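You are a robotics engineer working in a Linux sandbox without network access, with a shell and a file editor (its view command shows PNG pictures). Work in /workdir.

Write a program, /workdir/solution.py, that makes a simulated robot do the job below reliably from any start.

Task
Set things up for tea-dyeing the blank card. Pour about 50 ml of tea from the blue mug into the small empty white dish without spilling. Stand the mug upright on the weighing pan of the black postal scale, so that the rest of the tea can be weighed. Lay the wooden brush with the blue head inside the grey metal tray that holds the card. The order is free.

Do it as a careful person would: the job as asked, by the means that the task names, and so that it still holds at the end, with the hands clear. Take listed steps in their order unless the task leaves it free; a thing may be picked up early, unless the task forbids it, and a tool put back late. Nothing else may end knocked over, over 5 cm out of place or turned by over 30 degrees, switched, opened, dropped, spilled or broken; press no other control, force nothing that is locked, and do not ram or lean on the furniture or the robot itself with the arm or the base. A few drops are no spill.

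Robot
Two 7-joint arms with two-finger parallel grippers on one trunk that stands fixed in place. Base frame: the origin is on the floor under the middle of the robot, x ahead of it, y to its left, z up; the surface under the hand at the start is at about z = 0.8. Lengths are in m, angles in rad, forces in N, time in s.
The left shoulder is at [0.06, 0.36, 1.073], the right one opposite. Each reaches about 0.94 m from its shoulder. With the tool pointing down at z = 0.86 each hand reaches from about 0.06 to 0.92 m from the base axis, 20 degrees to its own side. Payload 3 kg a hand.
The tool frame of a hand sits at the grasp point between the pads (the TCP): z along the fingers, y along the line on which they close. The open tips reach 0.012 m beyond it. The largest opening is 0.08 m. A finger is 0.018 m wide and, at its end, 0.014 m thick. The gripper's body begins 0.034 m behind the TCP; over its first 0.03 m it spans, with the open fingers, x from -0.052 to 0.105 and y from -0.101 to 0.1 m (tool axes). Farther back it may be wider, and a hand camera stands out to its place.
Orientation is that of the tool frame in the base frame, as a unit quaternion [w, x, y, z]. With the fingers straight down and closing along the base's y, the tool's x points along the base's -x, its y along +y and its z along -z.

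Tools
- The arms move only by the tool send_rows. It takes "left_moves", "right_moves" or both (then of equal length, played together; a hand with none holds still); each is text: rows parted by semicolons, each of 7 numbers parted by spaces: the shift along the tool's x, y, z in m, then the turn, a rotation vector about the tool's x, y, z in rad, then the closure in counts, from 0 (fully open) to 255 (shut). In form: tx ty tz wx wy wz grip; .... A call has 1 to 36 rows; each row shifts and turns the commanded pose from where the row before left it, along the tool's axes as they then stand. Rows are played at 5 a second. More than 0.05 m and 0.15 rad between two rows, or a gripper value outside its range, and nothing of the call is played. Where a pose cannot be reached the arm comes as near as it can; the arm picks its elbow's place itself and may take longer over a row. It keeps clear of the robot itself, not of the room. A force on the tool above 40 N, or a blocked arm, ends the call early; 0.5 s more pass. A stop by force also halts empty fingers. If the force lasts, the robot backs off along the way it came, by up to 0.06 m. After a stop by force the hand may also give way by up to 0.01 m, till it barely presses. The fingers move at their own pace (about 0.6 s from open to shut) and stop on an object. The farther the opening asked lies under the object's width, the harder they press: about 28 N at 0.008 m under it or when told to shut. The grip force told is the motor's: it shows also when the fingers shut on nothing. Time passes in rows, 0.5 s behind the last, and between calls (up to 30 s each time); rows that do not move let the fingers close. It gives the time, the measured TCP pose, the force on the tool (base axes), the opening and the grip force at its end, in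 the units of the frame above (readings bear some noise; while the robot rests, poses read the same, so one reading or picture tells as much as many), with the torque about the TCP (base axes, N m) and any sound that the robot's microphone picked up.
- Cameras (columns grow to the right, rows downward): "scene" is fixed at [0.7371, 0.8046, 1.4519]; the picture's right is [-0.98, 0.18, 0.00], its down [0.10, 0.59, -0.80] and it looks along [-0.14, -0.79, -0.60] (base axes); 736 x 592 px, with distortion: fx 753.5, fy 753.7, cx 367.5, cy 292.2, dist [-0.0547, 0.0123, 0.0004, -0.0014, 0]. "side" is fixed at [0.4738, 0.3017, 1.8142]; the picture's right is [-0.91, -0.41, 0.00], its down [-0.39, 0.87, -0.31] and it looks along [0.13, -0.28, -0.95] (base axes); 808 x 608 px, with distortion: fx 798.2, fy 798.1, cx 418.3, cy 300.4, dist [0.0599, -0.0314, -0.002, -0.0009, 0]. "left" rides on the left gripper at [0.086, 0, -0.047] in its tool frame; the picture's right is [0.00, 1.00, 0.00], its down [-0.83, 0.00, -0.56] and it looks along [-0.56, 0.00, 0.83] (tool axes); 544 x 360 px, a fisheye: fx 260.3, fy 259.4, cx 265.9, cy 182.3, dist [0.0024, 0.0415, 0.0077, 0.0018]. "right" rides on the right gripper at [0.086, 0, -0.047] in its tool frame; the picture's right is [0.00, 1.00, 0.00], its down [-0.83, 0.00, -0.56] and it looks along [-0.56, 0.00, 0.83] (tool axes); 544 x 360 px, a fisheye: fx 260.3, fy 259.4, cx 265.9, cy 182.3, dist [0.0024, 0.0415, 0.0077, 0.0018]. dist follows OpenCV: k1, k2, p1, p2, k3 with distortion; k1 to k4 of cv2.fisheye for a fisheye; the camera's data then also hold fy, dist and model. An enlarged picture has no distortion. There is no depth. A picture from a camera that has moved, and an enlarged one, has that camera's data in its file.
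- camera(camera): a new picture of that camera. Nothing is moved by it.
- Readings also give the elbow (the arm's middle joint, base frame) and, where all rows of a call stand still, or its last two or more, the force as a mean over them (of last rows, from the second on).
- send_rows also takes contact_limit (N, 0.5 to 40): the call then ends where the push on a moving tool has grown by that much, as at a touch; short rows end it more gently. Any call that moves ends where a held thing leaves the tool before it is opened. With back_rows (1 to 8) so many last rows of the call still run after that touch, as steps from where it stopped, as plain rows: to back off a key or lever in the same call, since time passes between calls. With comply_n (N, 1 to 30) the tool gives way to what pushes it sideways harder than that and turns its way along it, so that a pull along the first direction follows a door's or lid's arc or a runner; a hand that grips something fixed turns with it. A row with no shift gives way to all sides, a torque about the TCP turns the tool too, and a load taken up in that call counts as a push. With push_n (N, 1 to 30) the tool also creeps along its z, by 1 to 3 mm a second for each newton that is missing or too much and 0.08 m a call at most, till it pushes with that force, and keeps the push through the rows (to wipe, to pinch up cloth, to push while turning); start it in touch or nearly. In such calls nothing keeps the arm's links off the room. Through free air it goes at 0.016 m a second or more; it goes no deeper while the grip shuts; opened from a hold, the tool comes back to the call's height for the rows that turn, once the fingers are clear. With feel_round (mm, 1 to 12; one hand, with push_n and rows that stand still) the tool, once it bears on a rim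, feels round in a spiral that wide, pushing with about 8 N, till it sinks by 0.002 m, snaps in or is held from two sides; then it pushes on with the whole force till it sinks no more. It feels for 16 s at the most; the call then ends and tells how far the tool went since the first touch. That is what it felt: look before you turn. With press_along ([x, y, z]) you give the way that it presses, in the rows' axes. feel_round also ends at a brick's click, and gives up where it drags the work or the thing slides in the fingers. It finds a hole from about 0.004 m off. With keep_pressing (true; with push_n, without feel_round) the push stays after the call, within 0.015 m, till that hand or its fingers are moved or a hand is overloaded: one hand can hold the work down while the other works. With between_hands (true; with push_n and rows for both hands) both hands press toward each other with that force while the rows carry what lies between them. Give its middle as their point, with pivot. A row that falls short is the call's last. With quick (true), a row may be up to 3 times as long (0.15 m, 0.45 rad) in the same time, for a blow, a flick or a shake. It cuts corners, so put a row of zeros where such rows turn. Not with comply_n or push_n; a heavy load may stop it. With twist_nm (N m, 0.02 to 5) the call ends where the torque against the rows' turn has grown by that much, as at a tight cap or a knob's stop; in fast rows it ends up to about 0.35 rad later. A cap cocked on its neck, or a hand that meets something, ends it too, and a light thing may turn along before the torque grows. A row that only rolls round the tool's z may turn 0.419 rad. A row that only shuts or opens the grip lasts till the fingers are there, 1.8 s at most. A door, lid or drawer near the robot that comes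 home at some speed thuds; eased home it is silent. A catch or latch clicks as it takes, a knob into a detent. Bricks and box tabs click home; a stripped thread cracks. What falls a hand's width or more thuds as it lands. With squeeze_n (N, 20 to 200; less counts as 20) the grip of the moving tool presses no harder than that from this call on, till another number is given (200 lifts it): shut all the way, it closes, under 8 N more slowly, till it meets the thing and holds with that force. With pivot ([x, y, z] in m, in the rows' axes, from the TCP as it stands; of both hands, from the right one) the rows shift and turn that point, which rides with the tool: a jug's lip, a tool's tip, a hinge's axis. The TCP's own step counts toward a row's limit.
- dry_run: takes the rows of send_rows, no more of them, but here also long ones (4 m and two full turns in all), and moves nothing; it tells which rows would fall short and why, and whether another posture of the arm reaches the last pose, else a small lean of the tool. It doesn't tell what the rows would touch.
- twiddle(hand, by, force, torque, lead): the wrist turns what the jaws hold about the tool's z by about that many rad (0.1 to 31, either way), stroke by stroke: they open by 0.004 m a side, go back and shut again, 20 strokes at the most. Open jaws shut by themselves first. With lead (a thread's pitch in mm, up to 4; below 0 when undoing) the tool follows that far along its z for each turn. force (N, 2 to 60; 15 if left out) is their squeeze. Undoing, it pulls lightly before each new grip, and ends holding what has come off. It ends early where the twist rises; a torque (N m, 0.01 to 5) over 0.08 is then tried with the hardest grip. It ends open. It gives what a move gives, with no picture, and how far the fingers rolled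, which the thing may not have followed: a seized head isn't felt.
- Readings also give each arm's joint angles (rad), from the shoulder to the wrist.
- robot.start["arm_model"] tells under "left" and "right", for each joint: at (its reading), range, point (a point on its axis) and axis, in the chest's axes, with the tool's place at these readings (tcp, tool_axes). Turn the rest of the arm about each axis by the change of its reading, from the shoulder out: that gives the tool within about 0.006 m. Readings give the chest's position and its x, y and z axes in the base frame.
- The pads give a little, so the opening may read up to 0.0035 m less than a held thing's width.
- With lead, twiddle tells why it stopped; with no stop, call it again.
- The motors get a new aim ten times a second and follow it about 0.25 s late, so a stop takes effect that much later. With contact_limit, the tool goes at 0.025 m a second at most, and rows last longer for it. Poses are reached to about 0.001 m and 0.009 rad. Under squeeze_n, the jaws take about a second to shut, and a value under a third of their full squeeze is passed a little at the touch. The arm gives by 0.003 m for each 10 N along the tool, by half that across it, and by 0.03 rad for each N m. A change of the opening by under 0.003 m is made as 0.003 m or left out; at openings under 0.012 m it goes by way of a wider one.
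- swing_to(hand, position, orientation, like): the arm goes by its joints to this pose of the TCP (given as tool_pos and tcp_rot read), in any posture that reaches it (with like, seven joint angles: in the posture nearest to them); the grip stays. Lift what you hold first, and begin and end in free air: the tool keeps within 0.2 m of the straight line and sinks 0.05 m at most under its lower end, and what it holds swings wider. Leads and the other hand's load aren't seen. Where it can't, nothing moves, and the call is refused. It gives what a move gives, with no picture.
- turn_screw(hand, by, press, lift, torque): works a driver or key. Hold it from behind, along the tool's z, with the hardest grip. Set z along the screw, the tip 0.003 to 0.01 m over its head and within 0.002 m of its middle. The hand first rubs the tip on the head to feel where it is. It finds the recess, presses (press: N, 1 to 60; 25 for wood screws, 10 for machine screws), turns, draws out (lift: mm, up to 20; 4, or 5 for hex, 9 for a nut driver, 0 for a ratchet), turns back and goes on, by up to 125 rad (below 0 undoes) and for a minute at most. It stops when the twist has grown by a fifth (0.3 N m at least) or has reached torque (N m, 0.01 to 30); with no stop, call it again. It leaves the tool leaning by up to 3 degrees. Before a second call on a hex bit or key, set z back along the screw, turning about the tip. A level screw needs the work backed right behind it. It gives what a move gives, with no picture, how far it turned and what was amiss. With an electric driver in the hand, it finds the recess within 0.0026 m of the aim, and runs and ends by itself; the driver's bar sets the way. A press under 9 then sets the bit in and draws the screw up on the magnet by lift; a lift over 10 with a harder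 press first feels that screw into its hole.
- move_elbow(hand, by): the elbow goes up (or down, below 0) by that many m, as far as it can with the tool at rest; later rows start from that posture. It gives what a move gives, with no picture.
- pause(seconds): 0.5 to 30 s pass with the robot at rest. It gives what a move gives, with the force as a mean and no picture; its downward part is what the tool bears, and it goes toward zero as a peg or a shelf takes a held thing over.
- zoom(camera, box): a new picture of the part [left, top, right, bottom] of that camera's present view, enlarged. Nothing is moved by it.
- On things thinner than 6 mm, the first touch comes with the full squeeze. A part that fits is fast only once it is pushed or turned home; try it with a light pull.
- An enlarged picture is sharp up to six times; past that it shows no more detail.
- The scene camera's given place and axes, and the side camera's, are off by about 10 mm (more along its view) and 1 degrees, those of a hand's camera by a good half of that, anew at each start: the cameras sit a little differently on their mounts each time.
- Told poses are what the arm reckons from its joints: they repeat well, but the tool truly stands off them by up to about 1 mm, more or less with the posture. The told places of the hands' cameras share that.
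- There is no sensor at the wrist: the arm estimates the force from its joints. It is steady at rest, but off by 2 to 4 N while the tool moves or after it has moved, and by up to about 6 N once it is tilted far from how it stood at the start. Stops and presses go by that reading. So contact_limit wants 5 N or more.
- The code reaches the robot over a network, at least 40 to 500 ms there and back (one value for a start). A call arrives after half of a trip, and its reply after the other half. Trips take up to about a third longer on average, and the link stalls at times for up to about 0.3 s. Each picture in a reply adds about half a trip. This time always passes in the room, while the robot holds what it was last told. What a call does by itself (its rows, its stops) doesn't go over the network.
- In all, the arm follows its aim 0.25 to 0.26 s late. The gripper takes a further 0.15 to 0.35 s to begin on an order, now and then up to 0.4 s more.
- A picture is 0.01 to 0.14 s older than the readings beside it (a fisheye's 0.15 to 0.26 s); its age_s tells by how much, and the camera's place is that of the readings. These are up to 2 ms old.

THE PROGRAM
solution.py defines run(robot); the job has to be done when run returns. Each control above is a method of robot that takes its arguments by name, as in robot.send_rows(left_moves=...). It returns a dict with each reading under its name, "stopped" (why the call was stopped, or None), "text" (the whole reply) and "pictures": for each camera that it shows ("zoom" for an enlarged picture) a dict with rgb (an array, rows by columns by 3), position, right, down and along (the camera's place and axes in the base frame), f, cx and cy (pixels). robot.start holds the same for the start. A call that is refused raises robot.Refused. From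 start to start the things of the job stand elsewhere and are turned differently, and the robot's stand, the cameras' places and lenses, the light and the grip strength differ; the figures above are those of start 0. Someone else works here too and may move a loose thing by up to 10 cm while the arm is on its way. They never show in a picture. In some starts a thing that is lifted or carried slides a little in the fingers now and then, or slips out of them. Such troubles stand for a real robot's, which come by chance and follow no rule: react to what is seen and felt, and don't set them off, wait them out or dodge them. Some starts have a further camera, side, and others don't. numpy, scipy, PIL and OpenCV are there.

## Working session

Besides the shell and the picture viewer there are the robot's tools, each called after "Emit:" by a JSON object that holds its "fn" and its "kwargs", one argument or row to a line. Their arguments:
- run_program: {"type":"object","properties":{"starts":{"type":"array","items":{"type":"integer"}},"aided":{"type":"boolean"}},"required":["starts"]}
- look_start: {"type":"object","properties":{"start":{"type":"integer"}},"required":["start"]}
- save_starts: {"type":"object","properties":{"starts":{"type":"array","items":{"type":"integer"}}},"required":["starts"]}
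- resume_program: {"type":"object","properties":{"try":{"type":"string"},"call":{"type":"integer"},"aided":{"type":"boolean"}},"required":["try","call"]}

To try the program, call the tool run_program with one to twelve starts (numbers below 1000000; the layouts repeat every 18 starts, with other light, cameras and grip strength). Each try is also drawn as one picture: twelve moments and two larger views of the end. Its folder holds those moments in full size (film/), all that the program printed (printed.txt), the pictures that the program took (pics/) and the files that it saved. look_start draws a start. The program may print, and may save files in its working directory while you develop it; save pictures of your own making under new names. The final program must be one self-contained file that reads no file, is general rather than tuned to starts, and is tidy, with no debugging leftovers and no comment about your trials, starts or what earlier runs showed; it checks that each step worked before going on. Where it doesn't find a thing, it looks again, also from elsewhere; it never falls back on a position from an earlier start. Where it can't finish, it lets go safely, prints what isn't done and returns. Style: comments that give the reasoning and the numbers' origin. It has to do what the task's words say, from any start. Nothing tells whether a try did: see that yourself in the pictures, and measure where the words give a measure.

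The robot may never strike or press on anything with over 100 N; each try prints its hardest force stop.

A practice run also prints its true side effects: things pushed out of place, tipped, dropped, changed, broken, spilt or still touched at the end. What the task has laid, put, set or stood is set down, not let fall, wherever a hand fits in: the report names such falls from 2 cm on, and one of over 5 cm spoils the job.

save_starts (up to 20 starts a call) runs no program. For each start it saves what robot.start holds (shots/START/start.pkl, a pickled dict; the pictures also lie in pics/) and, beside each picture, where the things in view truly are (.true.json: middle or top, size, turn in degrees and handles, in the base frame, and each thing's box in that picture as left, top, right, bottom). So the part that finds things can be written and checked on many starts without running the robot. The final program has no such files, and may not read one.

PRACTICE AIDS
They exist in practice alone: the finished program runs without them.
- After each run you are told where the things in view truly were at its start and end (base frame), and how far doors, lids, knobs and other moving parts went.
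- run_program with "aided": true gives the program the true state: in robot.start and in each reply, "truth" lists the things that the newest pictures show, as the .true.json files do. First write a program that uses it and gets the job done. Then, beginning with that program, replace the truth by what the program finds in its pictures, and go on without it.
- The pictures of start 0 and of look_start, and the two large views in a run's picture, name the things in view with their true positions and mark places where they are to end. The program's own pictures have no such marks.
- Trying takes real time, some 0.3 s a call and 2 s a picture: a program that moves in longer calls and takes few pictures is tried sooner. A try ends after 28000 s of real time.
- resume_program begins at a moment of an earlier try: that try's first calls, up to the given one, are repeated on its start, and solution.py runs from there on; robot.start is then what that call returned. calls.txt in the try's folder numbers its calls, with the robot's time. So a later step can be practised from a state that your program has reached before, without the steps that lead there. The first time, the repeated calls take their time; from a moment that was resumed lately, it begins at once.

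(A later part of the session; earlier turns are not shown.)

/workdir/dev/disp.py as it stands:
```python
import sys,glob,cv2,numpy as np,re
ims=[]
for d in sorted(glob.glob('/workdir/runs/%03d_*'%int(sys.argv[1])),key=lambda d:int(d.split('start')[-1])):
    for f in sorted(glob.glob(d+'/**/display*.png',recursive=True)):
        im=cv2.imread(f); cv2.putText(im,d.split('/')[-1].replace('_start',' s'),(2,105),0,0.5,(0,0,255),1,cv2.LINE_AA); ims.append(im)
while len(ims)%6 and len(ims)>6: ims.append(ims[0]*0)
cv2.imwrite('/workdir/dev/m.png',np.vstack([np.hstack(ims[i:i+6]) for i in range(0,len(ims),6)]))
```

Emit:
{"fn": "run_program", "kwargs": {
  "starts": [7200,7201,7202,7203,7204,7205,7206,7207,7208,7209,7210,7211]
}}

```text
start 7200: the program ran to its end; ended at 198 s after 139 calls; force stops 0; side effects: none; picture: runs/033_start7200/film.png
truly, at the start (base frame, m): mug middle [0.818, 0.122, 0.847], turned 172.0 degrees; dye dish middle [0.579, 0.077, 0.815], turned 157.0 degrees; postal scale pan top [0.676, 0.27, 0.818], turned -90.0 degrees; paste brush middle [0.86, -0.074, 0.806], turned 66.0 degrees; dyeing tray top [0.63, -0.087, 0.802], turned 3.0 degrees; postal scale tare button middle [0.572, 0.215, 0.819], slid to -0.0 (shut 0.0, open 0.002); postal scale middle [0.658, 0.27, 0.809], turned -90.0 degrees; sponge middle [0.59, -0.3, 0.816]; dyeing tray middle [0.63, -0.087, 0.807], turned 3.0 degrees; blank dyeing card middle [0.63, -0.087, 0.802], turned 6.0 degrees; spray bottle trigger middle [0.878, -0.269, 0.98], turned to -0.0 degrees (shut 0.0, open 20.0); wax pellet middle [0.629, 0.451, 0.805], turned -39.0 degrees; wax pellet middle [0.651, 0.454, 0.805], turned 29.0 degrees; wax pellet middle [0.632, 0.473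, 0.805], turned -56.0 degrees; wax pellet middle [0.669, 0.456, 0.805], turned 97.0 degrees; wax pellet middle [0.649, 0.474, 0.805], turned 12.0 degrees
truly, at the end (base frame, m): mug middle [0.657, 0.275, 0.865], turned 161.0 degrees; dye dish middle [0.579, 0.077, 0.815], turned 157.0 degrees; postal scale pan top [0.676, 0.27, 0.818], turned -90.0 degrees; paste brush middle [0.626, -0.087, 0.808], turned -22.0 degrees; dyeing tray top [0.63, -0.087, 0.802], turned 3.0 degrees; bee seal die middle [0.55, 0.56, 0.844], turned -90.0 degrees; sponge middle [0.59, -0.3, 0.816]; wax pellet middle [0.629, 0.451, 0.805], turned -39.0 degrees; wax pellet middle [0.632, 0.473, 0.805], turned -56.0 degrees; wax pellet middle [0.633, 0.492, 0.805], turned -73.0 degrees; wax pellet middle [0.634, 0.507, 0.805], turned -90.0 degrees; wax pellet middle [0.649, 0.474, 0.805], turned 12.0 degrees; wax pellet middle [0.647, 0.489, 0.805], turned -5.0 degrees; wax pellet middle [0.651, 0.454, 0.805], turned 29.0 degrees; wax pellet middle [0.647, 0.504, 0.805], turned -22.0 degrees; wax pellet tray middle [0.65, 0.48, 0.806], turned -90.0 degrees
truly, parts that move: postal scale tare button slides from 0 (shut) to 2 (open) mm: -0 at the start, -0 to -0 on the way, -0 at the end; spray bottle trigger turns from 0 (shut) to 20 (open) degrees: -0 at the start, -0 to -0 on the way, -0 at the end; right supply cupboard door turns from 0 (shut) to 108 (open) degrees: 0 at the start, 0 to 0 on the way, 0 at the end

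start 7201: the program ran to its end; ended at 155 s after 87 calls; force stops 0; side effects: none; picture: runs/033_start7201/film.png
truly, at the start (base frame, m): mug middle [0.811, 0.073, 0.847], turned 141.0 degrees; dye dish middle [0.547, 0.121, 0.815], turned -163.0 degrees; postal scale pan top [0.578, 0.276, 0.818], turned -90.0 degrees; paste brush middle [0.77, -0.126, 0.806], turned -97.0 degrees; dyeing tray top [0.569, -0.109, 0.802], turned -97.0 degrees; spray bottle trigger middle [0.78, -0.264, 0.98], turned to -0.0 degrees (shut 0.0, open 20.0); dyeing tray middle [0.569, -0.109, 0.807], turned -97.0 degrees; blank dyeing card middle [0.569, -0.109, 0.802], turned -94.0 degrees; sponge middle [0.54, -0.35, 0.816]; spray bottle middle [0.78, -0.295, 0.912], turned -90.0 degrees; postal scale middle [0.56, 0.276, 0.809], turned -90.0 degrees; wax pellet middle [0.579, 0.401, 0.805], turned -39.0 degrees; bee seal die middle [0.5, 0.51, 0.844], turned -90.0 degrees; wax pellet middle [0.601, 0.404, 0.805], turned 29.0 degrees; postal scale tare button middle [0.474, 0.221, 0.819], slid to -0.0 (shut 0.0, open 0.002); wax pellet middle [0.581, 0.423, 0.805], turned -56.0 degrees
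truly, at the end (base frame, m): mug middle [0.563, 0.283, 0.865], turned 144.0 degrees; dye dish middle [0.547, 0.121, 0.815], turned -163.0 degrees; postal scale pan top [0.578, 0.276, 0.818], turned -90.0 degrees; paste brush middle [0.562, -0.108, 0.808], turned -119.0 degrees; dyeing tray top [0.569, -0.109, 0.802], turned -97.0 degrees; bee seal die middle [0.5, 0.51, 0.844], turned -90.0 degrees; sponge middle [0.54, -0.35, 0.816]; wax pellet middle [0.581, 0.423, 0.805], turned -56.0 degrees; wax pellet middle [0.583, 0.442, 0.805], turned -73.0 degrees; wax pellet middle [0.579, 0.401, 0.805], turned -39.0 degrees; stone tile middle [0.51, 0.62, 0.804], turned -90.0 degrees; wax pellet middle [0.597, 0.439, 0.805], turned -5.0 degrees; wax pellet middle [0.599, 0.424, 0.805], turned 12.0 degrees; wax pellet tray middle [0.6, 0.43, 0.806], turned -90.0 degrees; wax pellet middle [0.601, 0.404, 0.805], turned 29.0 degrees; postal scale tare button middle [0.474, 0.221, 0.819], slid to -0.0 (shut 0.0, open 0.002)
truly, parts that move: spray bottle trigger turns from 0 (shut) to 20 (open) degrees: -0 at the start, -0 to -0 on the way, -0 at the end; postal scale tare button slides from 0 (shut) to 2 (open) mm: -0 at the start, -0 to -0 on the way, -0 at the end; right supply cupboard door turns from 0 (shut) to 108 (open) degrees: 0 at the start, 0 to 0 on the way, 0 at the end

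start 7202: the program ran to its end; ended at 205 s after 115 calls; force stops 0; side effects: dye tray was pushed out of place; picture: runs/033_start7202/film.png
truly, at the start (base frame, m): mug middle [0.824, 0.059, 0.847], turned -66.0 degrees; dye dish middle [0.629, 0.007, 0.815], turned 94.0 degrees; postal scale pan top [0.615, 0.17, 0.818], turned -90.0 degrees; paste brush middle [0.801, -0.206, 0.806], turned -74.0 degrees; dyeing tray top [0.545, -0.185, 0.802], turned 83.0 degrees; spray bottle trigger middle [0.817, -0.369, 0.98], turned to -0.0 degrees (shut 0.0, open 20.0); dyeing tray middle [0.545, -0.185, 0.807], turned 83.0 degrees; blank dyeing card middle [0.545, -0.185, 0.802], turned 86.0 degrees; sponge middle [0.54, -0.4, 0.816]; postal scale tare button middle [0.511, 0.115, 0.819], slid to -0.0 (shut 0.0, open 0.002); postal scale middle [0.597, 0.17, 0.809], turned -90.0 degrees; spray bottle middle [0.817, -0.4, 0.912], turned -90.0 degrees; wax pellet middle [0.579, 0.351, 0.805], turned -39.0 degrees; wax pellet middle [0.601, 0.354, 0.805], turned 29.0 degrees; wax pellet middle [0.581, 0.373, 0.805], turned -56.0 degrees; wax pellet middle [0.619, 0.356, 0.805], turned 97.0 degrees
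truly, at the end (base frame, m): mug middle [0.621, 0.152, 0.865], turned -63.0 degrees; dye dish middle [0.629, 0.007, 0.815], turned 94.0 degrees; postal scale pan top [0.615, 0.17, 0.818], turned -90.0 degrees; paste brush middle [0.47, -0.204, 0.808], turned -52.0 degrees; dyeing tray top [0.471, -0.197, 0.802], turned 102.0 degrees; bee seal die middle [0.5, 0.46, 0.844], turned -90.0 degrees; dyeing tray middle [0.471, -0.197, 0.807], turned 102.0 degrees; blank dyeing card middle [0.472, -0.197, 0.802], turned 105.0 degrees; sponge middle [0.54, -0.4, 0.816]; stone tile middle [0.51, 0.57, 0.804], turned -90.0 degrees; wax pellet middle [0.584, 0.407, 0.805], turned -90.0 degrees; wax pellet middle [0.597, 0.404, 0.805], turned -22.0 degrees; wax pellet tray middle [0.6, 0.38, 0.806], turned -90.0 degrees; wax pellet middle [0.622, 0.405, 0.805], turned 46.0 degrees; wax warmer switch middle [0.639, 0.51, 0.822], turned to 8.0 degrees (shut 8.0, open -8.0); melting spoon middle [0.7, 0.568, 0.852], turned -90.0 degrees
truly, parts that move: spray bottle trigger turns from 0 (shut) to 20 (open) degrees: -0 at the start, -0 to -0 on the way, -0 at the end; postal scale tare button slides from 0 (shut) to 2 (open) mm: -0 at the start, -0 to -0 on the way, -0 at the end; right supply cupboard door turns from 0 (shut) to 108 (open) degrees: 0 at the start, 0 to 0 on the way, 0 at the end; wax warmer switch turns from 8 (shut) to -8 (open) degrees: 8 at the start, 8 to 8 on the way, 8 at the end

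start 7203: the program ran to its end; ended at 129 s after 83 calls; force stops 0; side effects: none; picture: runs/033_start7203/film.png
truly, at the start (base frame, m): mug middle [0.801, 0.057, 0.847], turned -19.0 degrees; dye dish middle [0.58, 0.134, 0.815], turned -90.0 degrees; postal scale pan top [0.628, 0.274, 0.818], turned -90.0 degrees; paste brush middle [0.833, -0.129, 0.806], turned 156.0 degrees; dyeing tray top [0.61, -0.046, 0.802], turned -90.0 degrees; spray bottle trigger middle [0.83, -0.266, 0.98], turned to -0.0 degrees (shut 0.0, open 20.0); postal scale tare button middle [0.524, 0.219, 0.819], slid to -0.0 (shut 0.0, open 0.002); postal scale middle [0.61, 0.274, 0.809], turned -90.0 degrees; sponge middle [0.59, -0.35, 0.816]; spray bottle middle [0.83, -0.297, 0.912], turned -90.0 degrees; wax pellet middle [0.629, 0.401, 0.805], turned -39.0 degrees; bee seal die middle [0.55, 0.51, 0.844], turned -90.0 degrees; wax pellet middle [0.631, 0.423, 0.805], turned -56.0 degrees; wax pellet middle [0.651, 0.404, 0.805], turned 29.0 degrees; wax pellet middle [0.649, 0.424, 0.805], turned 12.0 degrees; wax pellet middle [0.669, 0.406, 0.805], turned 97.0 degrees
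truly, at the end (base frame, m): mug middle [0.643, 0.264, 0.865], turned -31.0 degrees; dye dish middle [0.58, 0.134, 0.815], turned -90.0 degrees; postal scale pan top [0.628, 0.274, 0.818], turned -90.0 degrees; paste brush middle [0.608, -0.043, 0.808], turned 115.0 degrees; dyeing tray top [0.61, -0.046, 0.802], turned -90.0 degrees; bee seal die middle [0.55, 0.51, 0.844], turned -90.0 degrees; sponge middle [0.59, -0.35, 0.816]; stone tile middle [0.56, 0.62, 0.804], turned -90.0 degrees; wax pellet middle [0.631, 0.423, 0.805], turned -56.0 degrees; wax pellet middle [0.633, 0.442, 0.805], turned -73.0 degrees; wax pellet middle [0.634, 0.457, 0.805], turned -90.0 degrees; wax pellet middle [0.629, 0.401, 0.805], turned -39.0 degrees; postal scale tare button middle [0.524, 0.219, 0.819], slid to -0.0 (shut 0.0, open 0.002); wax pellet middle [0.647, 0.454, 0.805], turned -22.0 degrees; wax pellet middle [0.647, 0.439, 0.805], turned -5.0 degrees; wax pellet middle [0.649, 0.424, 0.805], turned 12.0 degrees
truly, parts that move: spray bottle trigger turns from 0 (shut) to 20 (open) degrees: -0 at the start, -0 to -0 on the way, -0 at the end; postal scale tare button slides from 0 (shut) to 2 (open) mm: -0 at the start, -0 to -0 on the way, -0 at the end; right supply cupboard door turns from 0 (shut) to 108 (open) degrees: 0 at the start, 0 to 0 on the way, 0 at the end

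start 7204: the program ran to its end; ended at 118 s after 85 calls; force stops 0; side effects: none; picture: runs/033_start7204/film.png
truly, at the start (base frame, m): mug middle [0.81, -0.167, 0.847], turned 153.0 degrees; dye dish middle [0.53, 0.045, 0.815], turned -90.0 degrees; postal scale pan top [0.578, 0.185, 0.818], turned -90.0 degrees; paste brush middle [0.71, -0.215, 0.806], turned -90.0 degrees; dyeing tray top [0.56, -0.135, 0.802], turned -90.0 degrees; sponge middle [0.54, -0.35, 0.816]; postal scale middle [0.56, 0.185, 0.809], turned -90.0 degrees; postal scale tare button middle [0.474, 0.13, 0.819], slid to -0.0 (shut 0.0, open 0.002); dyeing tray middle [0.56, -0.135, 0.807], turned -90.0 degrees; blank dyeing card middle [0.56, -0.135, 0.802], turned -87.0 degrees; spray bottle trigger middle [0.78, -0.354, 0.98], turned to -0.0 degrees (shut 0.0, open 20.0); wax pellet middle [0.579, 0.401, 0.805], turned -39.0 degrees; wax pellet middle [0.601, 0.404, 0.805], turned 29.0 degrees; wax pellet middle [0.619, 0.406, 0.805], turned 97.0 degrees; wax pellet middle [0.581, 0.423, 0.805], turned -56.0 degrees; wax pellet middle [0.599, 0.424, 0.805], turned 12.0 degrees
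truly, at the end (base frame, m): mug middle [0.566, 0.176, 0.865], turned -154.0 degrees; dye dish middle [0.53, 0.045, 0.815], turned -90.0 degrees; postal scale pan top [0.578, 0.185, 0.818], turned -90.0 degrees; paste brush middle [0.566, -0.139, 0.808], turned -65.0 degrees; dyeing tray top [0.56, -0.135, 0.802], turned -90.0 degrees; bee seal die middle [0.5, 0.51, 0.844], turned -90.0 degrees; sponge middle [0.54, -0.35, 0.816]; wax pellet middle [0.581, 0.423, 0.805], turned -56.0 degrees; wax pellet middle [0.583, 0.442, 0.805], turned -73.0 degrees; wax pellet middle [0.584, 0.457, 0.805], turned -90.0 degrees; wax pellet middle [0.579, 0.401, 0.805], turned -39.0 degrees; stone tile middle [0.51, 0.62, 0.804], turned -90.0 degrees; wax pellet middle [0.597, 0.454, 0.805], turned -22.0 degrees; wax pellet middle [0.597, 0.439, 0.805], turned -5.0 degrees; wax pellet middle [0.599, 0.424, 0.805], turned 12.0 degrees; wax pellet tray middle [0.6, 0.43, 0.806], turned -90.0 degrees
truly, parts that move: postal scale tare button slides from 0 (shut) to 2 (open) mm: -0 at the start, -0 to -0 on the way, -0 at the end; spray bottle trigger turns from 0 (shut) to 20 (open) degrees: -0 at the start, -0 to -0 on the way, -0 at the end; right supply cupboard door turns from 0 (shut) to 108 (open) degrees: 0 at the start, 0 to 0 on the way, 0 at the end

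start 7205: the program ran to its end; ended at 169 s after 115 calls; force stops 0; side effects: dye tray was pushed out of place; picture: runs/033_start7205/film.png
truly, at the start (base frame, m): mug middle [0.732, 0.075, 0.847], turned 96.0 degrees; dye dish middle [0.48, 0.136, 0.815], turned -90.0 degrees; postal scale pan top [0.528, 0.276, 0.818], turned -90.0 degrees; paste brush middle [0.728, -0.109, 0.806], turned 9.0 degrees; dyeing tray top [0.51, -0.044, 0.802], turned -90.0 degrees; spray bottle trigger middle [0.73, -0.264, 0.98], turned to -0.0 degrees (shut 0.0, open 20.0); spray bottle middle [0.73, -0.295, 0.912], turned -90.0 degrees; dyeing tray middle [0.51, -0.044, 0.807], turned -90.0 degrees; blank dyeing card middle [0.51, -0.044, 0.802], turned -87.0 degrees; postal scale middle [0.51, 0.276, 0.809], turned -90.0 degrees; sponge middle [0.49, -0.35, 0.816]; postal scale tare button middle [0.424, 0.221, 0.819], slid to -0.0 (shut 0.0, open 0.002); wax pellet middle [0.529, 0.401, 0.805], turned -39.0 degrees; wax pellet middle [0.551, 0.404, 0.805], turned 29.0 degrees; wax pellet middle [0.569, 0.406, 0.805], turned 97.0 degrees; button tin middle [0.74, 0.34, 1.5], turned -90.0 degrees
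truly, at the end (base frame, m): mug middle [0.512, 0.284, 0.865], turned 140.0 degrees; dye dish middle [0.48, 0.139, 0.815], turned -91.0 degrees; postal scale pan top [0.528, 0.276, 0.818], turned -90.0 degrees; paste brush middle [0.459, -0.028, 0.808], turned 53.0 degrees; dyeing tray top [0.462, -0.023, 0.802], turned -103.0 degrees; bee seal die middle [0.45, 0.51, 0.844], turned -90.0 degrees; sponge middle [0.49, -0.35, 0.816]; wax pellet middle [0.533, 0.442, 0.805], turned -73.0 degrees; wax pellet middle [0.531, 0.423, 0.805], turned -56.0 degrees; wax pellet middle [0.534, 0.457, 0.805], turned -90.0 degrees; wax pellet middle [0.529, 0.401, 0.805], turned -39.0 degrees; wax pellet middle [0.547, 0.454, 0.805], turned -22.0 degrees; wax pellet middle [0.547, 0.439, 0.805], turned -5.0 degrees; wax pellet middle [0.549, 0.424, 0.805], turned 12.0 degrees; wax pellet tray middle [0.55, 0.43, 0.806], turned -90.0 degrees; wax pellet middle [0.551, 0.404, 0.805], turned 29.0 degrees
truly, parts that move: spray bottle trigger turns from 0 (shut) to 20 (open) degrees: -0 at the start, -0 to -0 on the way, -0 at the end; postal scale tare button slides from 0 (shut) to 2 (open) mm: -0 at the start, -0 to -0 on the way, -0 at the end; right supply cupboard door turns from 0 (shut) to 108 (open) degrees: 0 at the start, 0 to 0 on the way, 0 at the end

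start 7206: the program ran to its end; ended at 129 s after 84 calls; force stops 0; side effects: none; picture: runs/033_start7206/film.png
truly, at the start (base frame, m): mug middle [0.813, -0.008, 0.847], turned -162.0 degrees; dye dish middle [0.53, 0.018, 0.815], turned -90.0 degrees; postal scale pan top [0.578, 0.158, 0.818], turned -90.0 degrees; paste brush middle [0.764, -0.216, 0.806], turned -57.0 degrees; dyeing tray top [0.56, -0.162, 0.802], turned -90.0 degrees; sponge middle [0.54, -0.35, 0.816]; dyeing tray middle [0.56, -0.162, 0.807], turned -90.0 degrees; blank dyeing card middle [0.56, -0.162, 0.802], turned -87.0 degrees; postal scale middle [0.56, 0.158, 0.809], turned -90.0 degrees; postal scale tare button middle [0.474, 0.103, 0.819], slid to -0.0 (shut 0.0, open 0.002); spray bottle trigger middle [0.78, -0.382, 0.98], turned to -0.0 degrees (shut 0.0, open 20.0); spray bottle middle [0.78, -0.413, 0.912], turned -90.0 degrees; wax pellet middle [0.581, 0.423, 0.805], turned -56.0 degrees; paste tin middle [0.79, 0.238, 0.811], turned -90.0 degrees; wax pellet middle [0.599, 0.424, 0.805], turned 12.0 degrees; wax pellet tray middle [0.6, 0.43, 0.806], turned -90.0 degrees
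truly, at the end (base frame, m): mug middle [0.562, 0.143, 0.865], turned -129.0 degrees; dye dish middle [0.53, 0.018, 0.815], turned -90.0 degrees; postal scale pan top [0.578, 0.158, 0.818], turned -90.0 degrees; paste brush middle [0.552, -0.151, 0.808], turned -64.0 degrees; dyeing tray top [0.56, -0.162, 0.802], turned -90.0 degrees; bee seal die middle [0.5, 0.51, 0.844], turned -90.0 degrees; sponge middle [0.54, -0.35, 0.816]; stone tile middle [0.51, 0.62, 0.804], turned -90.0 degrees; wax pellet tray middle [0.6, 0.43, 0.806], turned -90.0 degrees; dyeing tray middle [0.56, -0.162, 0.807], turned -90.0 degrees; blank dyeing card middle [0.56, -0.162, 0.802], turned -87.0 degrees; wax warmer switch middle [0.639, 0.56, 0.822], turned to 8.0 degrees (shut 8.0, open -8.0); spray bottle trigger middle [0.78, -0.382, 0.98], turned to -0.0 degrees (shut 0.0, open 20.0); melting spoon middle [0.7, 0.618, 0.852], turned -90.0 degrees
truly, parts that move: postal scale tare button slides from 0 (shut) to 2 (open) mm: -0 at the start, -0 to -0 on the way, -0 at the end; spray bottle trigger turns from 0 (shut) to 20 (open) degrees: -0 at the start, -0 to -0 on the way, -0 at the end; wax warmer switch turns from 8 (shut) to -8 (open) degrees: 8 at the start, 8 to 8 on the way, 8 at the end; right supply cupboard door turns from 0 (shut) to 108 (open) degrees: 0 at the start, 0 to 0 on the way, 0 at the end; left supply cupboard door turns from 0 (shut) to 108 (open) degrees: 0 at the start, 0 to 0 on the way, 0 at the end

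start 7207: the program ran to its end; ended at 127 s after 87 calls; force stops 0; side effects: none; picture: runs/033_start7207/film.png
truly, at the start (base frame, m): mug middle [0.782, 0.076, 0.847], turned 79.0 degrees; dye dish middle [0.554, 0.13, 0.815], turned -90.0 degrees; postal scale pan top [0.602, 0.27, 0.818], turned -90.0 degrees; paste brush middle [0.788, -0.117, 0.806], turned 120.0 degrees; dyeing tray top [0.584, -0.05, 0.802], turned -90.0 degrees; spray bottle trigger middle [0.804, -0.269, 0.98], turned to -0.0 degrees (shut 0.0, open 20.0); sponge middle [0.54, -0.3, 0.816]; spray bottle middle [0.804, -0.3, 0.912], turned -90.0 degrees; postal scale tare button middle [0.498, 0.215, 0.819], slid to -0.0 (shut 0.0, open 0.002); dyeing tray middle [0.584, -0.05, 0.807], turned -90.0 degrees; blank dyeing card middle [0.584, -0.05, 0.802], turned -87.0 degrees; postal scale middle [0.584, 0.27, 0.809], turned -90.0 degrees; wax pellet middle [0.579, 0.451, 0.805], turned -39.0 degrees
truly, at the end (base frame, m): mug middle [0.585, 0.275, 0.865], turned 150.0 degrees; dye dish middle [0.554, 0.13, 0.815], turned -90.0 degrees; postal scale pan top [0.602, 0.27, 0.818], turned -90.0 degrees; paste brush middle [0.582, -0.056, 0.808], turned -120.0 degrees; dyeing tray top [0.584, -0.05, 0.802], turned -90.0 degrees; bee seal die middle [0.5, 0.56, 0.844], turned -90.0 degrees; sponge middle [0.54, -0.3, 0.816]; wax pellet middle [0.579, 0.451, 0.805], turned -39.0 degrees; wax pellet middle [0.582, 0.473, 0.805], turned -56.0 degrees; wax pellet middle [0.583, 0.492, 0.805], turned -73.0 degrees; wax pellet middle [0.584, 0.507, 0.805], turned -90.0 degrees; wax pellet middle [0.599, 0.474, 0.805], turned 12.0 degrees; wax pellet middle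 [0.597, 0.489, 0.805], turned -5.0 degrees; wax pellet middle [0.601, 0.454, 0.805], turned 29.0 degrees; wax pellet middle [0.597, 0.504, 0.805], turned -22.0 degrees; wax pellet tray middle [0.6, 0.48, 0.806], turned -90.0 degrees
truly, parts that move: spray bottle trigger turns from 0 (shut) to 20 (open) degrees: -0 at the start, -0 to -0 on the way, -0 at the end; postal scale tare button slides from 0 (shut) to 2 (open) mm: -0 at the start, -0 to -0 on the way, -0 at the end; right supply cupboard door turns from 0 (shut) to 108 (open) degrees: 0 at the start, 0 to 0 on the way, 0 at the end

start 7208: the program ran to its end; ended at 147 s after 111 calls; force stops 0; side effects: none; picture: runs/033_start7208/film.png
truly, at the start (base frame, m): mug middle [0.756, 0.221, 0.847], turned -22.0 degrees; dye dish middle [0.53, 0.129, 0.815], turned -90.0 degrees; postal scale pan top [0.578, 0.269, 0.818], turned -90.0 degrees; paste brush middle [0.6, -0.255, 0.806], turned 178.0 degrees; dyeing tray top [0.679, -0.058, 0.802], turned 2.0 degrees; spray bottle trigger middle [0.78, -0.27, 0.98], turned to -0.0 degrees (shut 0.0, open 20.0); spray bottle middle [0.78, -0.301, 0.912], turned -90.0 degrees; postal scale middle [0.56, 0.269, 0.809], turned -90.0 degrees; postal scale tare button middle [0.474, 0.214, 0.819], slid to -0.0 (shut 0.0, open 0.002); wax pellet middle [0.579, 0.401, 0.805], turned -39.0 degrees; wax pellet middle [0.601, 0.404, 0.805], turned 29.0 degrees; wax pellet middle [0.581, 0.423, 0.805], turned -56.0 degrees; sponge middle [0.54, -0.35, 0.816]; wax pellet middle [0.619, 0.406, 0.805], turned 97.0 degrees; wax pellet middle [0.599, 0.424, 0.805], turned 12.0 degrees; bee seal die middle [0.5, 0.51, 0.844], turned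 -90.0 degrees
truly, at the end (base frame, m): mug middle [0.598, 0.256, 0.865], turned -36.0 degrees; dye dish middle [0.53, 0.129, 0.815], turned -90.0 degrees; postal scale pan top [0.578, 0.269, 0.818], turned -90.0 degrees; paste brush middle [0.674, -0.058, 0.808], turned 157.0 degrees; dyeing tray top [0.679, -0.058, 0.802], turned 2.0 degrees; bee seal die middle [0.5, 0.51, 0.844], turned -90.0 degrees; sponge middle [0.54, -0.35, 0.816]; wax pellet middle [0.581, 0.423, 0.805], turned -56.0 degrees; wax pellet middle [0.583, 0.442, 0.805], turned -73.0 degrees; wax pellet middle [0.584, 0.457, 0.805], turned -90.0 degrees; wax pellet middle [0.579, 0.401, 0.805], turned -39.0 degrees; stone tile middle [0.51, 0.62, 0.804], turned -90.0 degrees; wax pellet middle [0.597, 0.454, 0.805], turned -22.0 degrees; wax pellet middle [0.597, 0.439, 0.805], turned -5.0 degrees; wax pellet middle [0.599, 0.424, 0.805], turned 12.0 degrees; wax pellet tray middle [0.6, 0.43, 0.806], turned -90.0 degrees
truly, parts that move: spray bottle trigger turns from 0 (shut) to 20 (open) degrees: -0 at the start, -0 to -0 on the way, -0 at the end; postal scale tare button slides from 0 (shut) to 2 (open) mm: -0 at the start, -0 to -0 on the way, -0 at the end; right supply cupboard door turns from 0 (shut) to 108 (open) degrees: 0 at the start, 0 to 0 on the way, 0 at the end

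start 7209: the program ran to its end; ended at 135 s after 86 calls; force stops 0; side effects: none; picture: runs/033_start7209/film.png
truly, at the start (base frame, m): mug middle [0.799, 0.152, 0.847], turned 73.0 degrees; dye dish middle [0.58, 0.144, 0.815], turned -90.0 degrees; postal scale pan top [0.628, 0.284, 0.818], turned -90.0 degrees; paste brush middle [0.769, -0.072, 0.806], turned 78.0 degrees; dyeing tray top [0.621, -0.175, 0.802], turned 88.0 degrees; spray bottle trigger middle [0.83, -0.255, 0.98], turned to -0.0 degrees (shut 0.0, open 20.0); dyeing tray middle [0.621, -0.175, 0.807], turned 88.0 degrees; blank dyeing card middle [0.621, -0.175, 0.802], turned 91.0 degrees; sponge middle [0.59, -0.35, 0.816]; postal scale middle [0.61, 0.284, 0.809], turned -90.0 degrees; postal scale tare button middle [0.524, 0.229, 0.819], slid to -0.0 (shut 0.0, open 0.002); spray bottle middle [0.83, -0.286, 0.912], turned -90.0 degrees; wax pellet middle [0.629, 0.401, 0.805], turned -39.0 degrees; wax pellet middle [0.651, 0.404, 0.805], turned 29.0 degrees; wax pellet middle [0.669, 0.406, 0.805], turned 97.0 degrees; wax pellet middle [0.631, 0.423, 0.805], turned -56.0 degrees
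truly, at the end (base frame, m): mug middle [0.609, 0.292, 0.865], turned 146.0 degrees; dye dish middle [0.58, 0.144, 0.815], turned -90.0 degrees; postal scale pan top [0.628, 0.284, 0.818], turned -90.0 degrees; paste brush middle [0.619, -0.174, 0.808], turned 65.0 degrees; dyeing tray top [0.621, -0.175, 0.802], turned 88.0 degrees; bee seal die middle [0.55, 0.51, 0.844], turned -90.0 degrees; sponge middle [0.59, -0.35, 0.816]; postal scale tare button middle [0.524, 0.229, 0.819], slid to -0.0 (shut 0.0, open 0.002); stone tile middle [0.56, 0.62, 0.804], turned -90.0 degrees; wax pellet middle [0.631, 0.423, 0.805], turned -56.0 degrees; wax pellet middle [0.633, 0.442, 0.805], turned -73.0 degrees; wax pellet middle [0.634, 0.457, 0.805], turned -90.0 degrees; wax pellet middle [0.629, 0.401, 0.805], turned -39.0 degrees; wax pellet middle [0.647, 0.454, 0.805], turned -22.0 degrees; wax pellet middle [0.647, 0.439, 0.805], turned -5.0 degrees; wax pellet middle [0.649, 0.424, 0.805], turned 12.0 degrees
truly, parts that move: spray bottle trigger turns from 0 (shut) to 20 (open) degrees: -0 at the start, -0 to -0 on the way, -0 at the end; postal scale tare button slides from 0 (shut) to 2 (open) mm: -0 at the start, -0 to -0 on the way, -0 at the end; right supply cupboard door turns from 0 (shut) to 108 (open) degrees: 0 at the start, 0 to 0 on the way, 0 at the end

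start 7210: the program ran to its end; ended at 176 s after 112 calls; force stops 0; side effects: none; picture: runs/033_start7210/film.png
truly, at the start (base frame, m): mug middle [0.707, 0.192, 0.847], turned 79.0 degrees; dye dish middle [0.48, 0.121, 0.815], turned -90.0 degrees; postal scale pan top [0.528, 0.261, 0.818], turned -90.0 degrees; paste brush middle [0.715, -0.083, 0.806], turned 108.0 degrees; dyeing tray top [0.529, -0.166, 0.802], turned -94.0 degrees; spray bottle trigger middle [0.73, -0.278, 0.98], turned to -0.0 degrees (shut 0.0, open 20.0); spray bottle middle [0.73, -0.309, 0.912], turned -90.0 degrees; postal scale middle [0.51, 0.261, 0.809], turned -90.0 degrees; wax pellet middle [0.529, 0.401, 0.805], turned -39.0 degrees; wax pellet middle [0.551, 0.404, 0.805], turned 29.0 degrees; wax pellet middle [0.569, 0.406, 0.805], turned 97.0 degrees; wax pellet middle [0.531, 0.423, 0.805], turned -56.0 degrees; wax pellet middle [0.549, 0.424, 0.805], turned 12.0 degrees; wax pellet middle [0.571, 0.422, 0.805], turned 80.0 degrees; wax pellet tray middle [0.55, 0.43, 0.806], turned -90.0 degrees; wax pellet middle [0.547, 0.439, 0.805], turned -5.0 degrees
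truly, at the end (base frame, m): mug middle [0.509, 0.271, 0.865], turned 143.0 degrees; dye dish middle [0.48, 0.121, 0.815], turned -90.0 degrees; postal scale pan top [0.528, 0.261, 0.818], turned -90.0 degrees; paste brush middle [0.526, -0.158, 0.808], turned 109.0 degrees; dyeing tray top [0.529, -0.166, 0.802], turned -94.0 degrees; bee seal die middle [0.45, 0.51, 0.844], turned -90.0 degrees; sponge middle [0.49, -0.35, 0.816]; wax pellet middle [0.533, 0.442, 0.805], turned -73.0 degrees; wax pellet middle [0.531, 0.423, 0.805], turned -56.0 degrees; wax pellet middle [0.534, 0.457, 0.805], turned -90.0 degrees; wax pellet middle [0.529, 0.401, 0.805], turned -39.0 degrees; wax pellet middle [0.547, 0.454, 0.805], turned -22.0 degrees; wax pellet middle [0.547, 0.439, 0.805], turned -5.0 degrees; wax pellet middle [0.549, 0.424, 0.805], turned 12.0 degrees; wax pellet tray middle [0.55, 0.43, 0.806], turned -90.0 degrees; wax pellet middle [0.551, 0.404, 0.805], turned 29.0 degrees
truly, parts that move: spray bottle trigger turns from 0 (shut) to 20 (open) degrees: -0 at the start, -0 to -0 on the way, -0 at the end; postal scale tare button slides from 0 (shut) to 2 (open) mm: -0 at the start, -0 to -0 on the way, -0 at the end; right supply cupboard door turns from 0 (shut) to 108 (open) degrees: 0 at the start, 0 to 0 on the way, 0 at the end

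start 7211: the program ran to its end; ended at 145 s after 94 calls; force stops 0; side effects: none; picture: runs/033_start7211/film.png
truly, at the start (base frame, m): mug middle [0.805, 0.082, 0.847], turned 136.0 degrees; dye dish middle [0.58, 0.046, 0.815], turned -90.0 degrees; postal scale pan top [0.628, 0.186, 0.818], turned -90.0 degrees; paste brush middle [0.865, -0.154, 0.806], turned 117.0 degrees; dyeing tray top [0.646, -0.133, 0.802], turned -168.0 degrees; spray bottle trigger middle [0.83, -0.353, 0.98], turned to -0.0 degrees (shut 0.0, open 20.0); postal scale middle [0.61, 0.186, 0.809], turned -90.0 degrees; wax pellet middle [0.629, 0.401, 0.805], turned -39.0 degrees; wax pellet middle [0.651, 0.404, 0.805], turned 29.0 degrees; wax pellet middle [0.669, 0.406, 0.805], turned 97.0 degrees; wax pellet middle [0.631, 0.423, 0.805], turned -56.0 degrees; wax pellet middle [0.649, 0.424, 0.805], turned 12.0 degrees; wax pellet middle [0.671, 0.422, 0.805], turned 80.0 degrees; postal scale tare button middle [0.524, 0.131, 0.819], slid to -0.0 (shut 0.0, open 0.002); wax pellet tray middle [0.65, 0.43, 0.806], turned -90.0 degrees; dyeing tray middle [0.646, -0.133, 0.807], turned -168.0 degrees
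truly, at the end (base frame, m): mug middle [0.611, 0.198, 0.865], turned 141.0 degrees; dye dish middle [0.58, 0.046, 0.815], turned -90.0 degrees; postal scale pan top [0.628, 0.186, 0.818], turned -90.0 degrees; paste brush middle [0.644, -0.131, 0.808], turned 168.0 degrees; dyeing tray top [0.646, -0.133, 0.802], turned -168.0 degrees; bee seal die middle [0.55, 0.51, 0.844], turned -90.0 degrees; sponge middle [0.59, -0.35, 0.816]; stone tile middle [0.56, 0.62, 0.804], turned -90.0 degrees; wax pellet middle [0.631, 0.423, 0.805], turned -56.0 degrees; wax pellet middle [0.629, 0.401, 0.805], turned -39.0 degrees; wax pellet middle [0.649, 0.424, 0.805], turned 12.0 degrees; wax pellet tray middle [0.65, 0.43, 0.806], turned -90.0 degrees; wax pellet middle [0.651, 0.404, 0.805], turned 29.0 degrees; wax pellet middle [0.669, 0.406, 0.805], turned 97.0 degrees; wax pellet middle [0.671, 0.422, 0.805], turned 80.0 degrees; wax warmer switch middle [0.689, 0.56, 0.822], turned to 8.0 degrees (shut 8.0, open -8.0)
truly, parts that move: spray bottle trigger turns from 0 (shut) to 20 (open) degrees: -0 at the start, -0 to -0 on the way, -0 at the end; postal scale tare button slides from 0 (shut) to 2 (open) mm: -0 at the start, -0 to -0 on the way, -0 at the end; right supply cupboard door turns from 0 (shut) to 108 (open) degrees: 0 at the start, 0 to 0 on the way, 0 at the end; wax warmer switch turns from 8 (shut) to -8 (open) degrees: 8 at the start, 8 to 8 on the way, 8 at the end
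```

```bash
cd /workdir/dev && python3 sm.py 33 && python3 disp.py 33
```

```text
7200 d.69/1.0 S-b d.58/1.0 d.84/1.0 am v178.3/0.0 Pl z-15 . z-2 . x am v177.3/0.0 Pl z-15 . z-12 . d.46/0.08 d.75/1.0 POUR .. t0.87 x am v124.7/52.6 as S-d-b S-d ab SLIDE x ab w24:1.0 b24:0.9 x Gr(1.15)164 x DETOUR ab w24:1.0 b24:0.89 x Gr(1.13)164 ... t0.88 x at laid0.0196 S-d
7201 d.65/1.0 S d.6/1.0 d.46/0.33 am v177.3/0.0 d0.01/1.0 Pl z-16 ... d.36/0.32 d.74/1.0 POUR .. t0.83 x am v122.8/54.5 as ab w19:1.0 b24:1.0 x Gr(1.59)192 .. t0.7 x at laid0.0141 S-d
7202 d.72/1.0 S d.6/1.0 d.76/1.0 am v178.3/0.0 Pl z-17 .. d.78/0.67 POUR .. z-14 t0.9 x am v122.8/55.4 as ab w24:1.0 b12:0.89 x Gr(2.73)165 .... t0.07 .... x DETOUR at ab w24:1.0 b24:0.87 x Gr(1.72)165 ... t0.81 x at laid0.0142 S-d
7203 d.73/1.0 S d.69/1.0 d.75/1.0 am v181.0/0.0 Pl z-16 .. d.74/0.62 POUR .. t0.82 x am v133.0/48.0 as ab w24:1.0 b13:1.0 x Gr(0.73)185 .. t0.66 x at laid0.0167 S-d
7204 d.11/1.0 d.58/1.0 S d.66/1.0 d.68/1.0 am v181.0/0.0 Pr z-17 .... d.6/0.72 POUR . t0.84 x am v130.2/50.8 as ab w24:1.0 b0:None x Gr(1.03)158 .. t0.82 x at laid0.0181 S-d
7205 d.71/1.0 S d.76/1.0 d.01/0.57 am v179.2/0.0 d.62/1.0 Pl z-15 ... d.46/0.18 d.69/1.0 POUR .. t0.82 x am v128.4/50.8 as ab w24:1.0 b24:1.0 x Gr(0.59)163 ... t0.27 ... x at ab w24:1.0 b24:1.0 x Gr(0.52)163 ... t0.71 x at laid0.0163 S-d
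7206 d.69/1.0 S d.76/1.0 d.29/0.13 am v177.3/0.0 d.1/1.0 Pr z-16 ... d.44/0.47 d.83/0.7 POUR . t0.7 x am v124.7/52.6 as ab w24:1.0 b24:0.96 x Gr(0.67)165 .. t0.87 x at laid0.0114 S-d
7207 d.78/1.0 S d.72/1.0 d.84/1.0 am v179.2/0.0 Pl z-15 ... d.42/0.18 d.77/1.0 POUR .. t0.87 x am v127.5/51.7 as ab w14:1.0 b24:1.0 x Gr(1.13)223 ... t0.83 x at laid0.0227 S-d
7208 d.65/1.0 S d.56/1.0 d.79/1.0 am v182.0/0.0 Pl z-15 . z-14 .. d.7/0.67 POUR .. t0.84 x am v133.0/49.0 as ab w24:1.0 b4:1.0 x Gr(0.42)159 x . ab w24:0.58 ab ab w24:1.0 b24:1.0 x Gr(0.55)226 .. t0.89 x at laid0.0214 S-d
7209 d.74/1.0 S d.67/1.0 d.82/1.0 am v180.1/0.0 Pl z-15 ... d.43/0.2 d.73/1.0 POUR . z-12 . t0.89 x am v131.2/49.0 as ab w24:1.0 b24:1.0 x Gr(0.86)163 .. t0.77 x at laid0.0198 S-d
7210 d.63/1.0 S d.8/1.0 d.13/0.92 am v181.0/0.0 d.74/1.0 Pl z-15 ... d.46/0.28 d.76/1.0 POUR z-14 .. t0.87 x am v133.9/47.1 as ab w24:0.25 DETOUR ab ab w18:1.0 b24:1.0 x Gr(2.55)232 x ab w24:1.0 b24:1.0 x Gr(1.76)224 .. t0.89 x at laid0.0143 S-d
7211 d.7/1.0 S d.73/1.0 d.69/1.0 am v180.1/0.0 Pl z-17 .. d.43/0.16 d.82/0.72 POUR .. t0.9 x am v131.2/49.0 as ab SLIDE x ab w24:1.0 b24:1.0 x Gr(0.7)226 .. t0.9 x at laid0.015 S-d
```

View /workdir/dev/m.png

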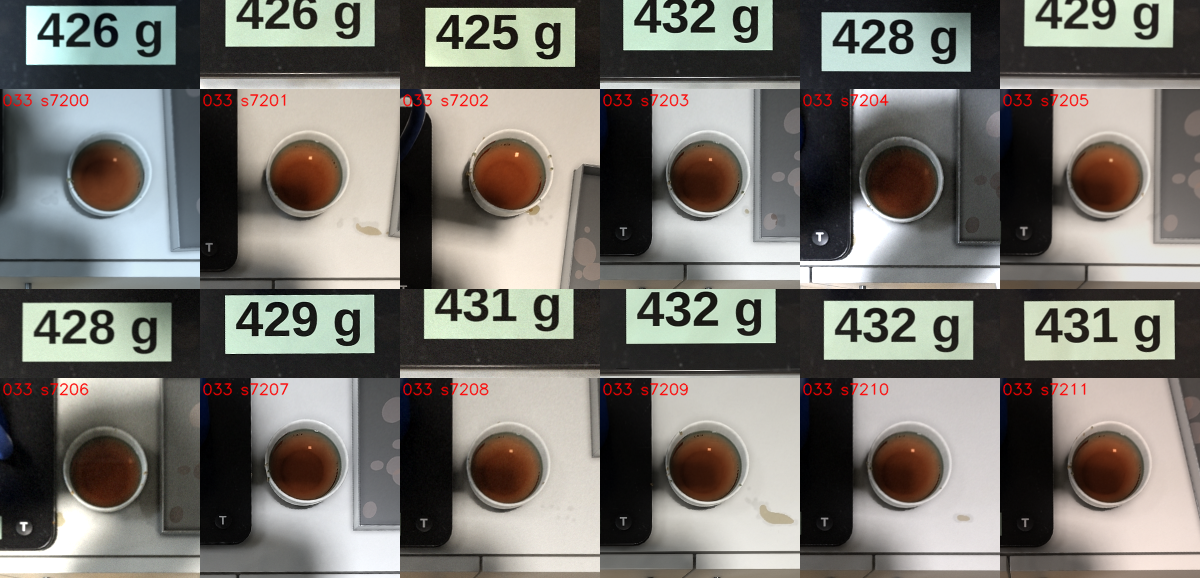

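```bash
cd /workdir/dev; for s in 7202 7205; do echo "== $s"; grep -v "^mugfit\|^rim\|^level" ../runs/033_start$s/log.txt | sed -n '/again scale/,/again tray/p' | cut -c1-60,170-230; done; tail -45 ../runs/033_start7205/calls.txt | cut -c1-90 | head -24;  ls ../runs/033_start7205/film ../runs/033_start7205/pics | grep -v json | tr '\n' ' '
```

```text
== 7202
again scale (array([0.594, 0.17 , 0.818]), 0, 0.71)
again brush (array([ 0.7983, -0.206 ,  0.808 ]), -73, 1.88)
grasp right 2.73 [ 0.778 -0.139  0.815] yaw -63 pitch 0.4 0.
shows wood 24 1.0
shows blue 12 0.89
stopped right 97.3 stopped in row 7 (right hand): the force  [ 0.7774 -0.1385  0.8149] [0.0, -2.5, 0.7]
touch [-0.0007  0.0005 -0.0001] [0.0, -2.5, 0.7]
shut 0.0165
leg 104.7 0.126 [ 0.683 -0.16   0.828] 0.0165
leg 107.5 0.126 [ 0.605 -0.19   0.842] 0.0165
leg 110.4 0.126 [ 0.545 -0.223  0.843] 0.0165
leg 113.2 0.126 [ 0.503 -0.245  0.841] 0.0165
there [-0.014  0.004  0.   ] 0.07 [-0.078 -0.03   0.   ] 0.4
leg 116.9 0.125 [ 0.545 -0.221  0.842] 0.0165
leg 119.7 0.125 [ 0.604 -0.191  0.842] 0.0165
leg 122.5 0.125 [ 0.683 -0.16   0.842] 0.0165
leg 125.3 0.125 [ 0.777 -0.139  0.827] 0.0163
stopped right 128.0 stopped in row 9 (right hand): the forcet [ 0.7777 -0.1383  0.8177] [-0.7, -1.4, -0.8]
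lay [ 0.7777 -0.1383  0.8177] 0.0163 [-0.7, -1.4, -0.8]
detour [0.008 0.008 0.009 0.013]
again tray (array([ 0.47 , -0.204,  0.814]), -78, 0.76)
== 7205
again scale (array([0.5  , 0.274, 0.818]), 0, 0.72)
again brush (array([ 0.7271, -0.1093,  0.808 ]), 9, 1.81)
grasp right 0.59 [ 0.712 -0.112  0.812] yaw 9 pitch 0.0 0.04
shows wood 24 1.0
shows blue 24 1.0
stopped right 84.1 stopped in row 8 (right hand): the force  [ 0.7121 -0.111   0.8124] [0.9, 0.7, 0.9]
touch [-0.0002  0.0006 -0.0001] [0.9, 0.7, 0.9]
shut 0.0163
leg 90.9 0.115 [ 0.639 -0.084  0.84 ] 0.0158
leg 93.3 0.115 [ 0.568 -0.057  0.839] 0.0158
leg 95.7 0.115 [ 0.5   -0.032  0.84 ] 0.0158
there [0.006 0.008 0.   ] 0.27 [-0.034  0.048  0.   ] 0.55
leg 98.6 0.115 [ 0.568 -0.057  0.839] 0.0157
leg 101.1 0.115 [ 0.639 -0.083  0.84 ] 0.0157
leg 103.5 0.115 [ 0.712 -0.112  0.84 ] 0.0157
stopped right 108.1 stopped in row 19 (right hand): the forc  [ 0.7117 -0.1111  0.8158] [0.1, -1.2, 2.6]
lay [ 0.7117 -0.1111  0.8158] 0.0158 [0.1, -1.2, 2.6]
again tray (array([ 0.458, -0.03 ,  0.814]), 78, 0.74)
71 90.9 s send_rows
72 93.3 s send_rows
73 95.7 s send_rows
74 95.8 s camera
75 98.6 s send_rows
76 101.1 s send_rows
77 103.5 s send_rows
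78 108.1 s send_rows
79 109.1 s send_rows
80 110.3 s send_rows
81 112.1 s send_rows
82 113.7 s send_rows
83 113.9 s dry_run
84 117.2 s send_rows
85 117.2 s camera
86 118.2 s dry_run
87 121.0 s send_rows
88 121.2 s camera
89 121.8 s dry_run
90 123.4 s send_rows
91 123.5 s camera
92 125.8 s send_rows
93 128.1 s send_rows
94 129.1 s send_rows
../runs/033_start7205/film: 00_0s.png 01_18s.png 02_29s.png 03_47s.png 04_59s.png 05_70s.png 06_84s.png 07_99s.png 08_114s.png 09_137s.png 10_152s.png 11_169s.png  ../runs/033_start7205/pics: 000_left.png 000_right.png 000_scene.png 000_side.png 003_left.png 004_right.png 005_zoom.png 007_zoom.png 008_zoom.png 014_left.png 015_zoom.png 016_zoom.png 019_left.png 022_left.png 026_left.png 029_left.png 032_left.png 034_left.png 035_zoom.png 036_zoom.png 039_left.png 043_left.png 047_left.png 049_left.png 058_left.png 059_zoom.png 062_left.png 065_left.png 067_zoom.png 068_zoom.png 073_right.png 076_right.png 088_right.png 102_right.png 106_right.png 109_right.png 121_right.png 131_right.png 134_left.png 135_right.png 
```

```bash
cd /workdir/dev && ls ../runs/033_start7202/pics | grep right.png | tr '\n' ' '; python3 - <<'EOF'
import glob,cv2,numpy as np
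def row(s,ks):
    R=sorted(glob.glob('/workdir/runs/033_start%d/pics/*right.png'%s))
    return np.hstack([cv2.imread(R[k])[::-1,::-1] for k in ks])
cv2.imwrite('m.png',np.vstack([row(7205,(4,8)),row(7202,(4,8))]))
EOF
```

```text
000_right.png 004_right.png 069_right.png 073_right.png 088_right.png 106_right.png 109_right.png 113_right.png 125_right.png 134_right.png 139_right.png 
```

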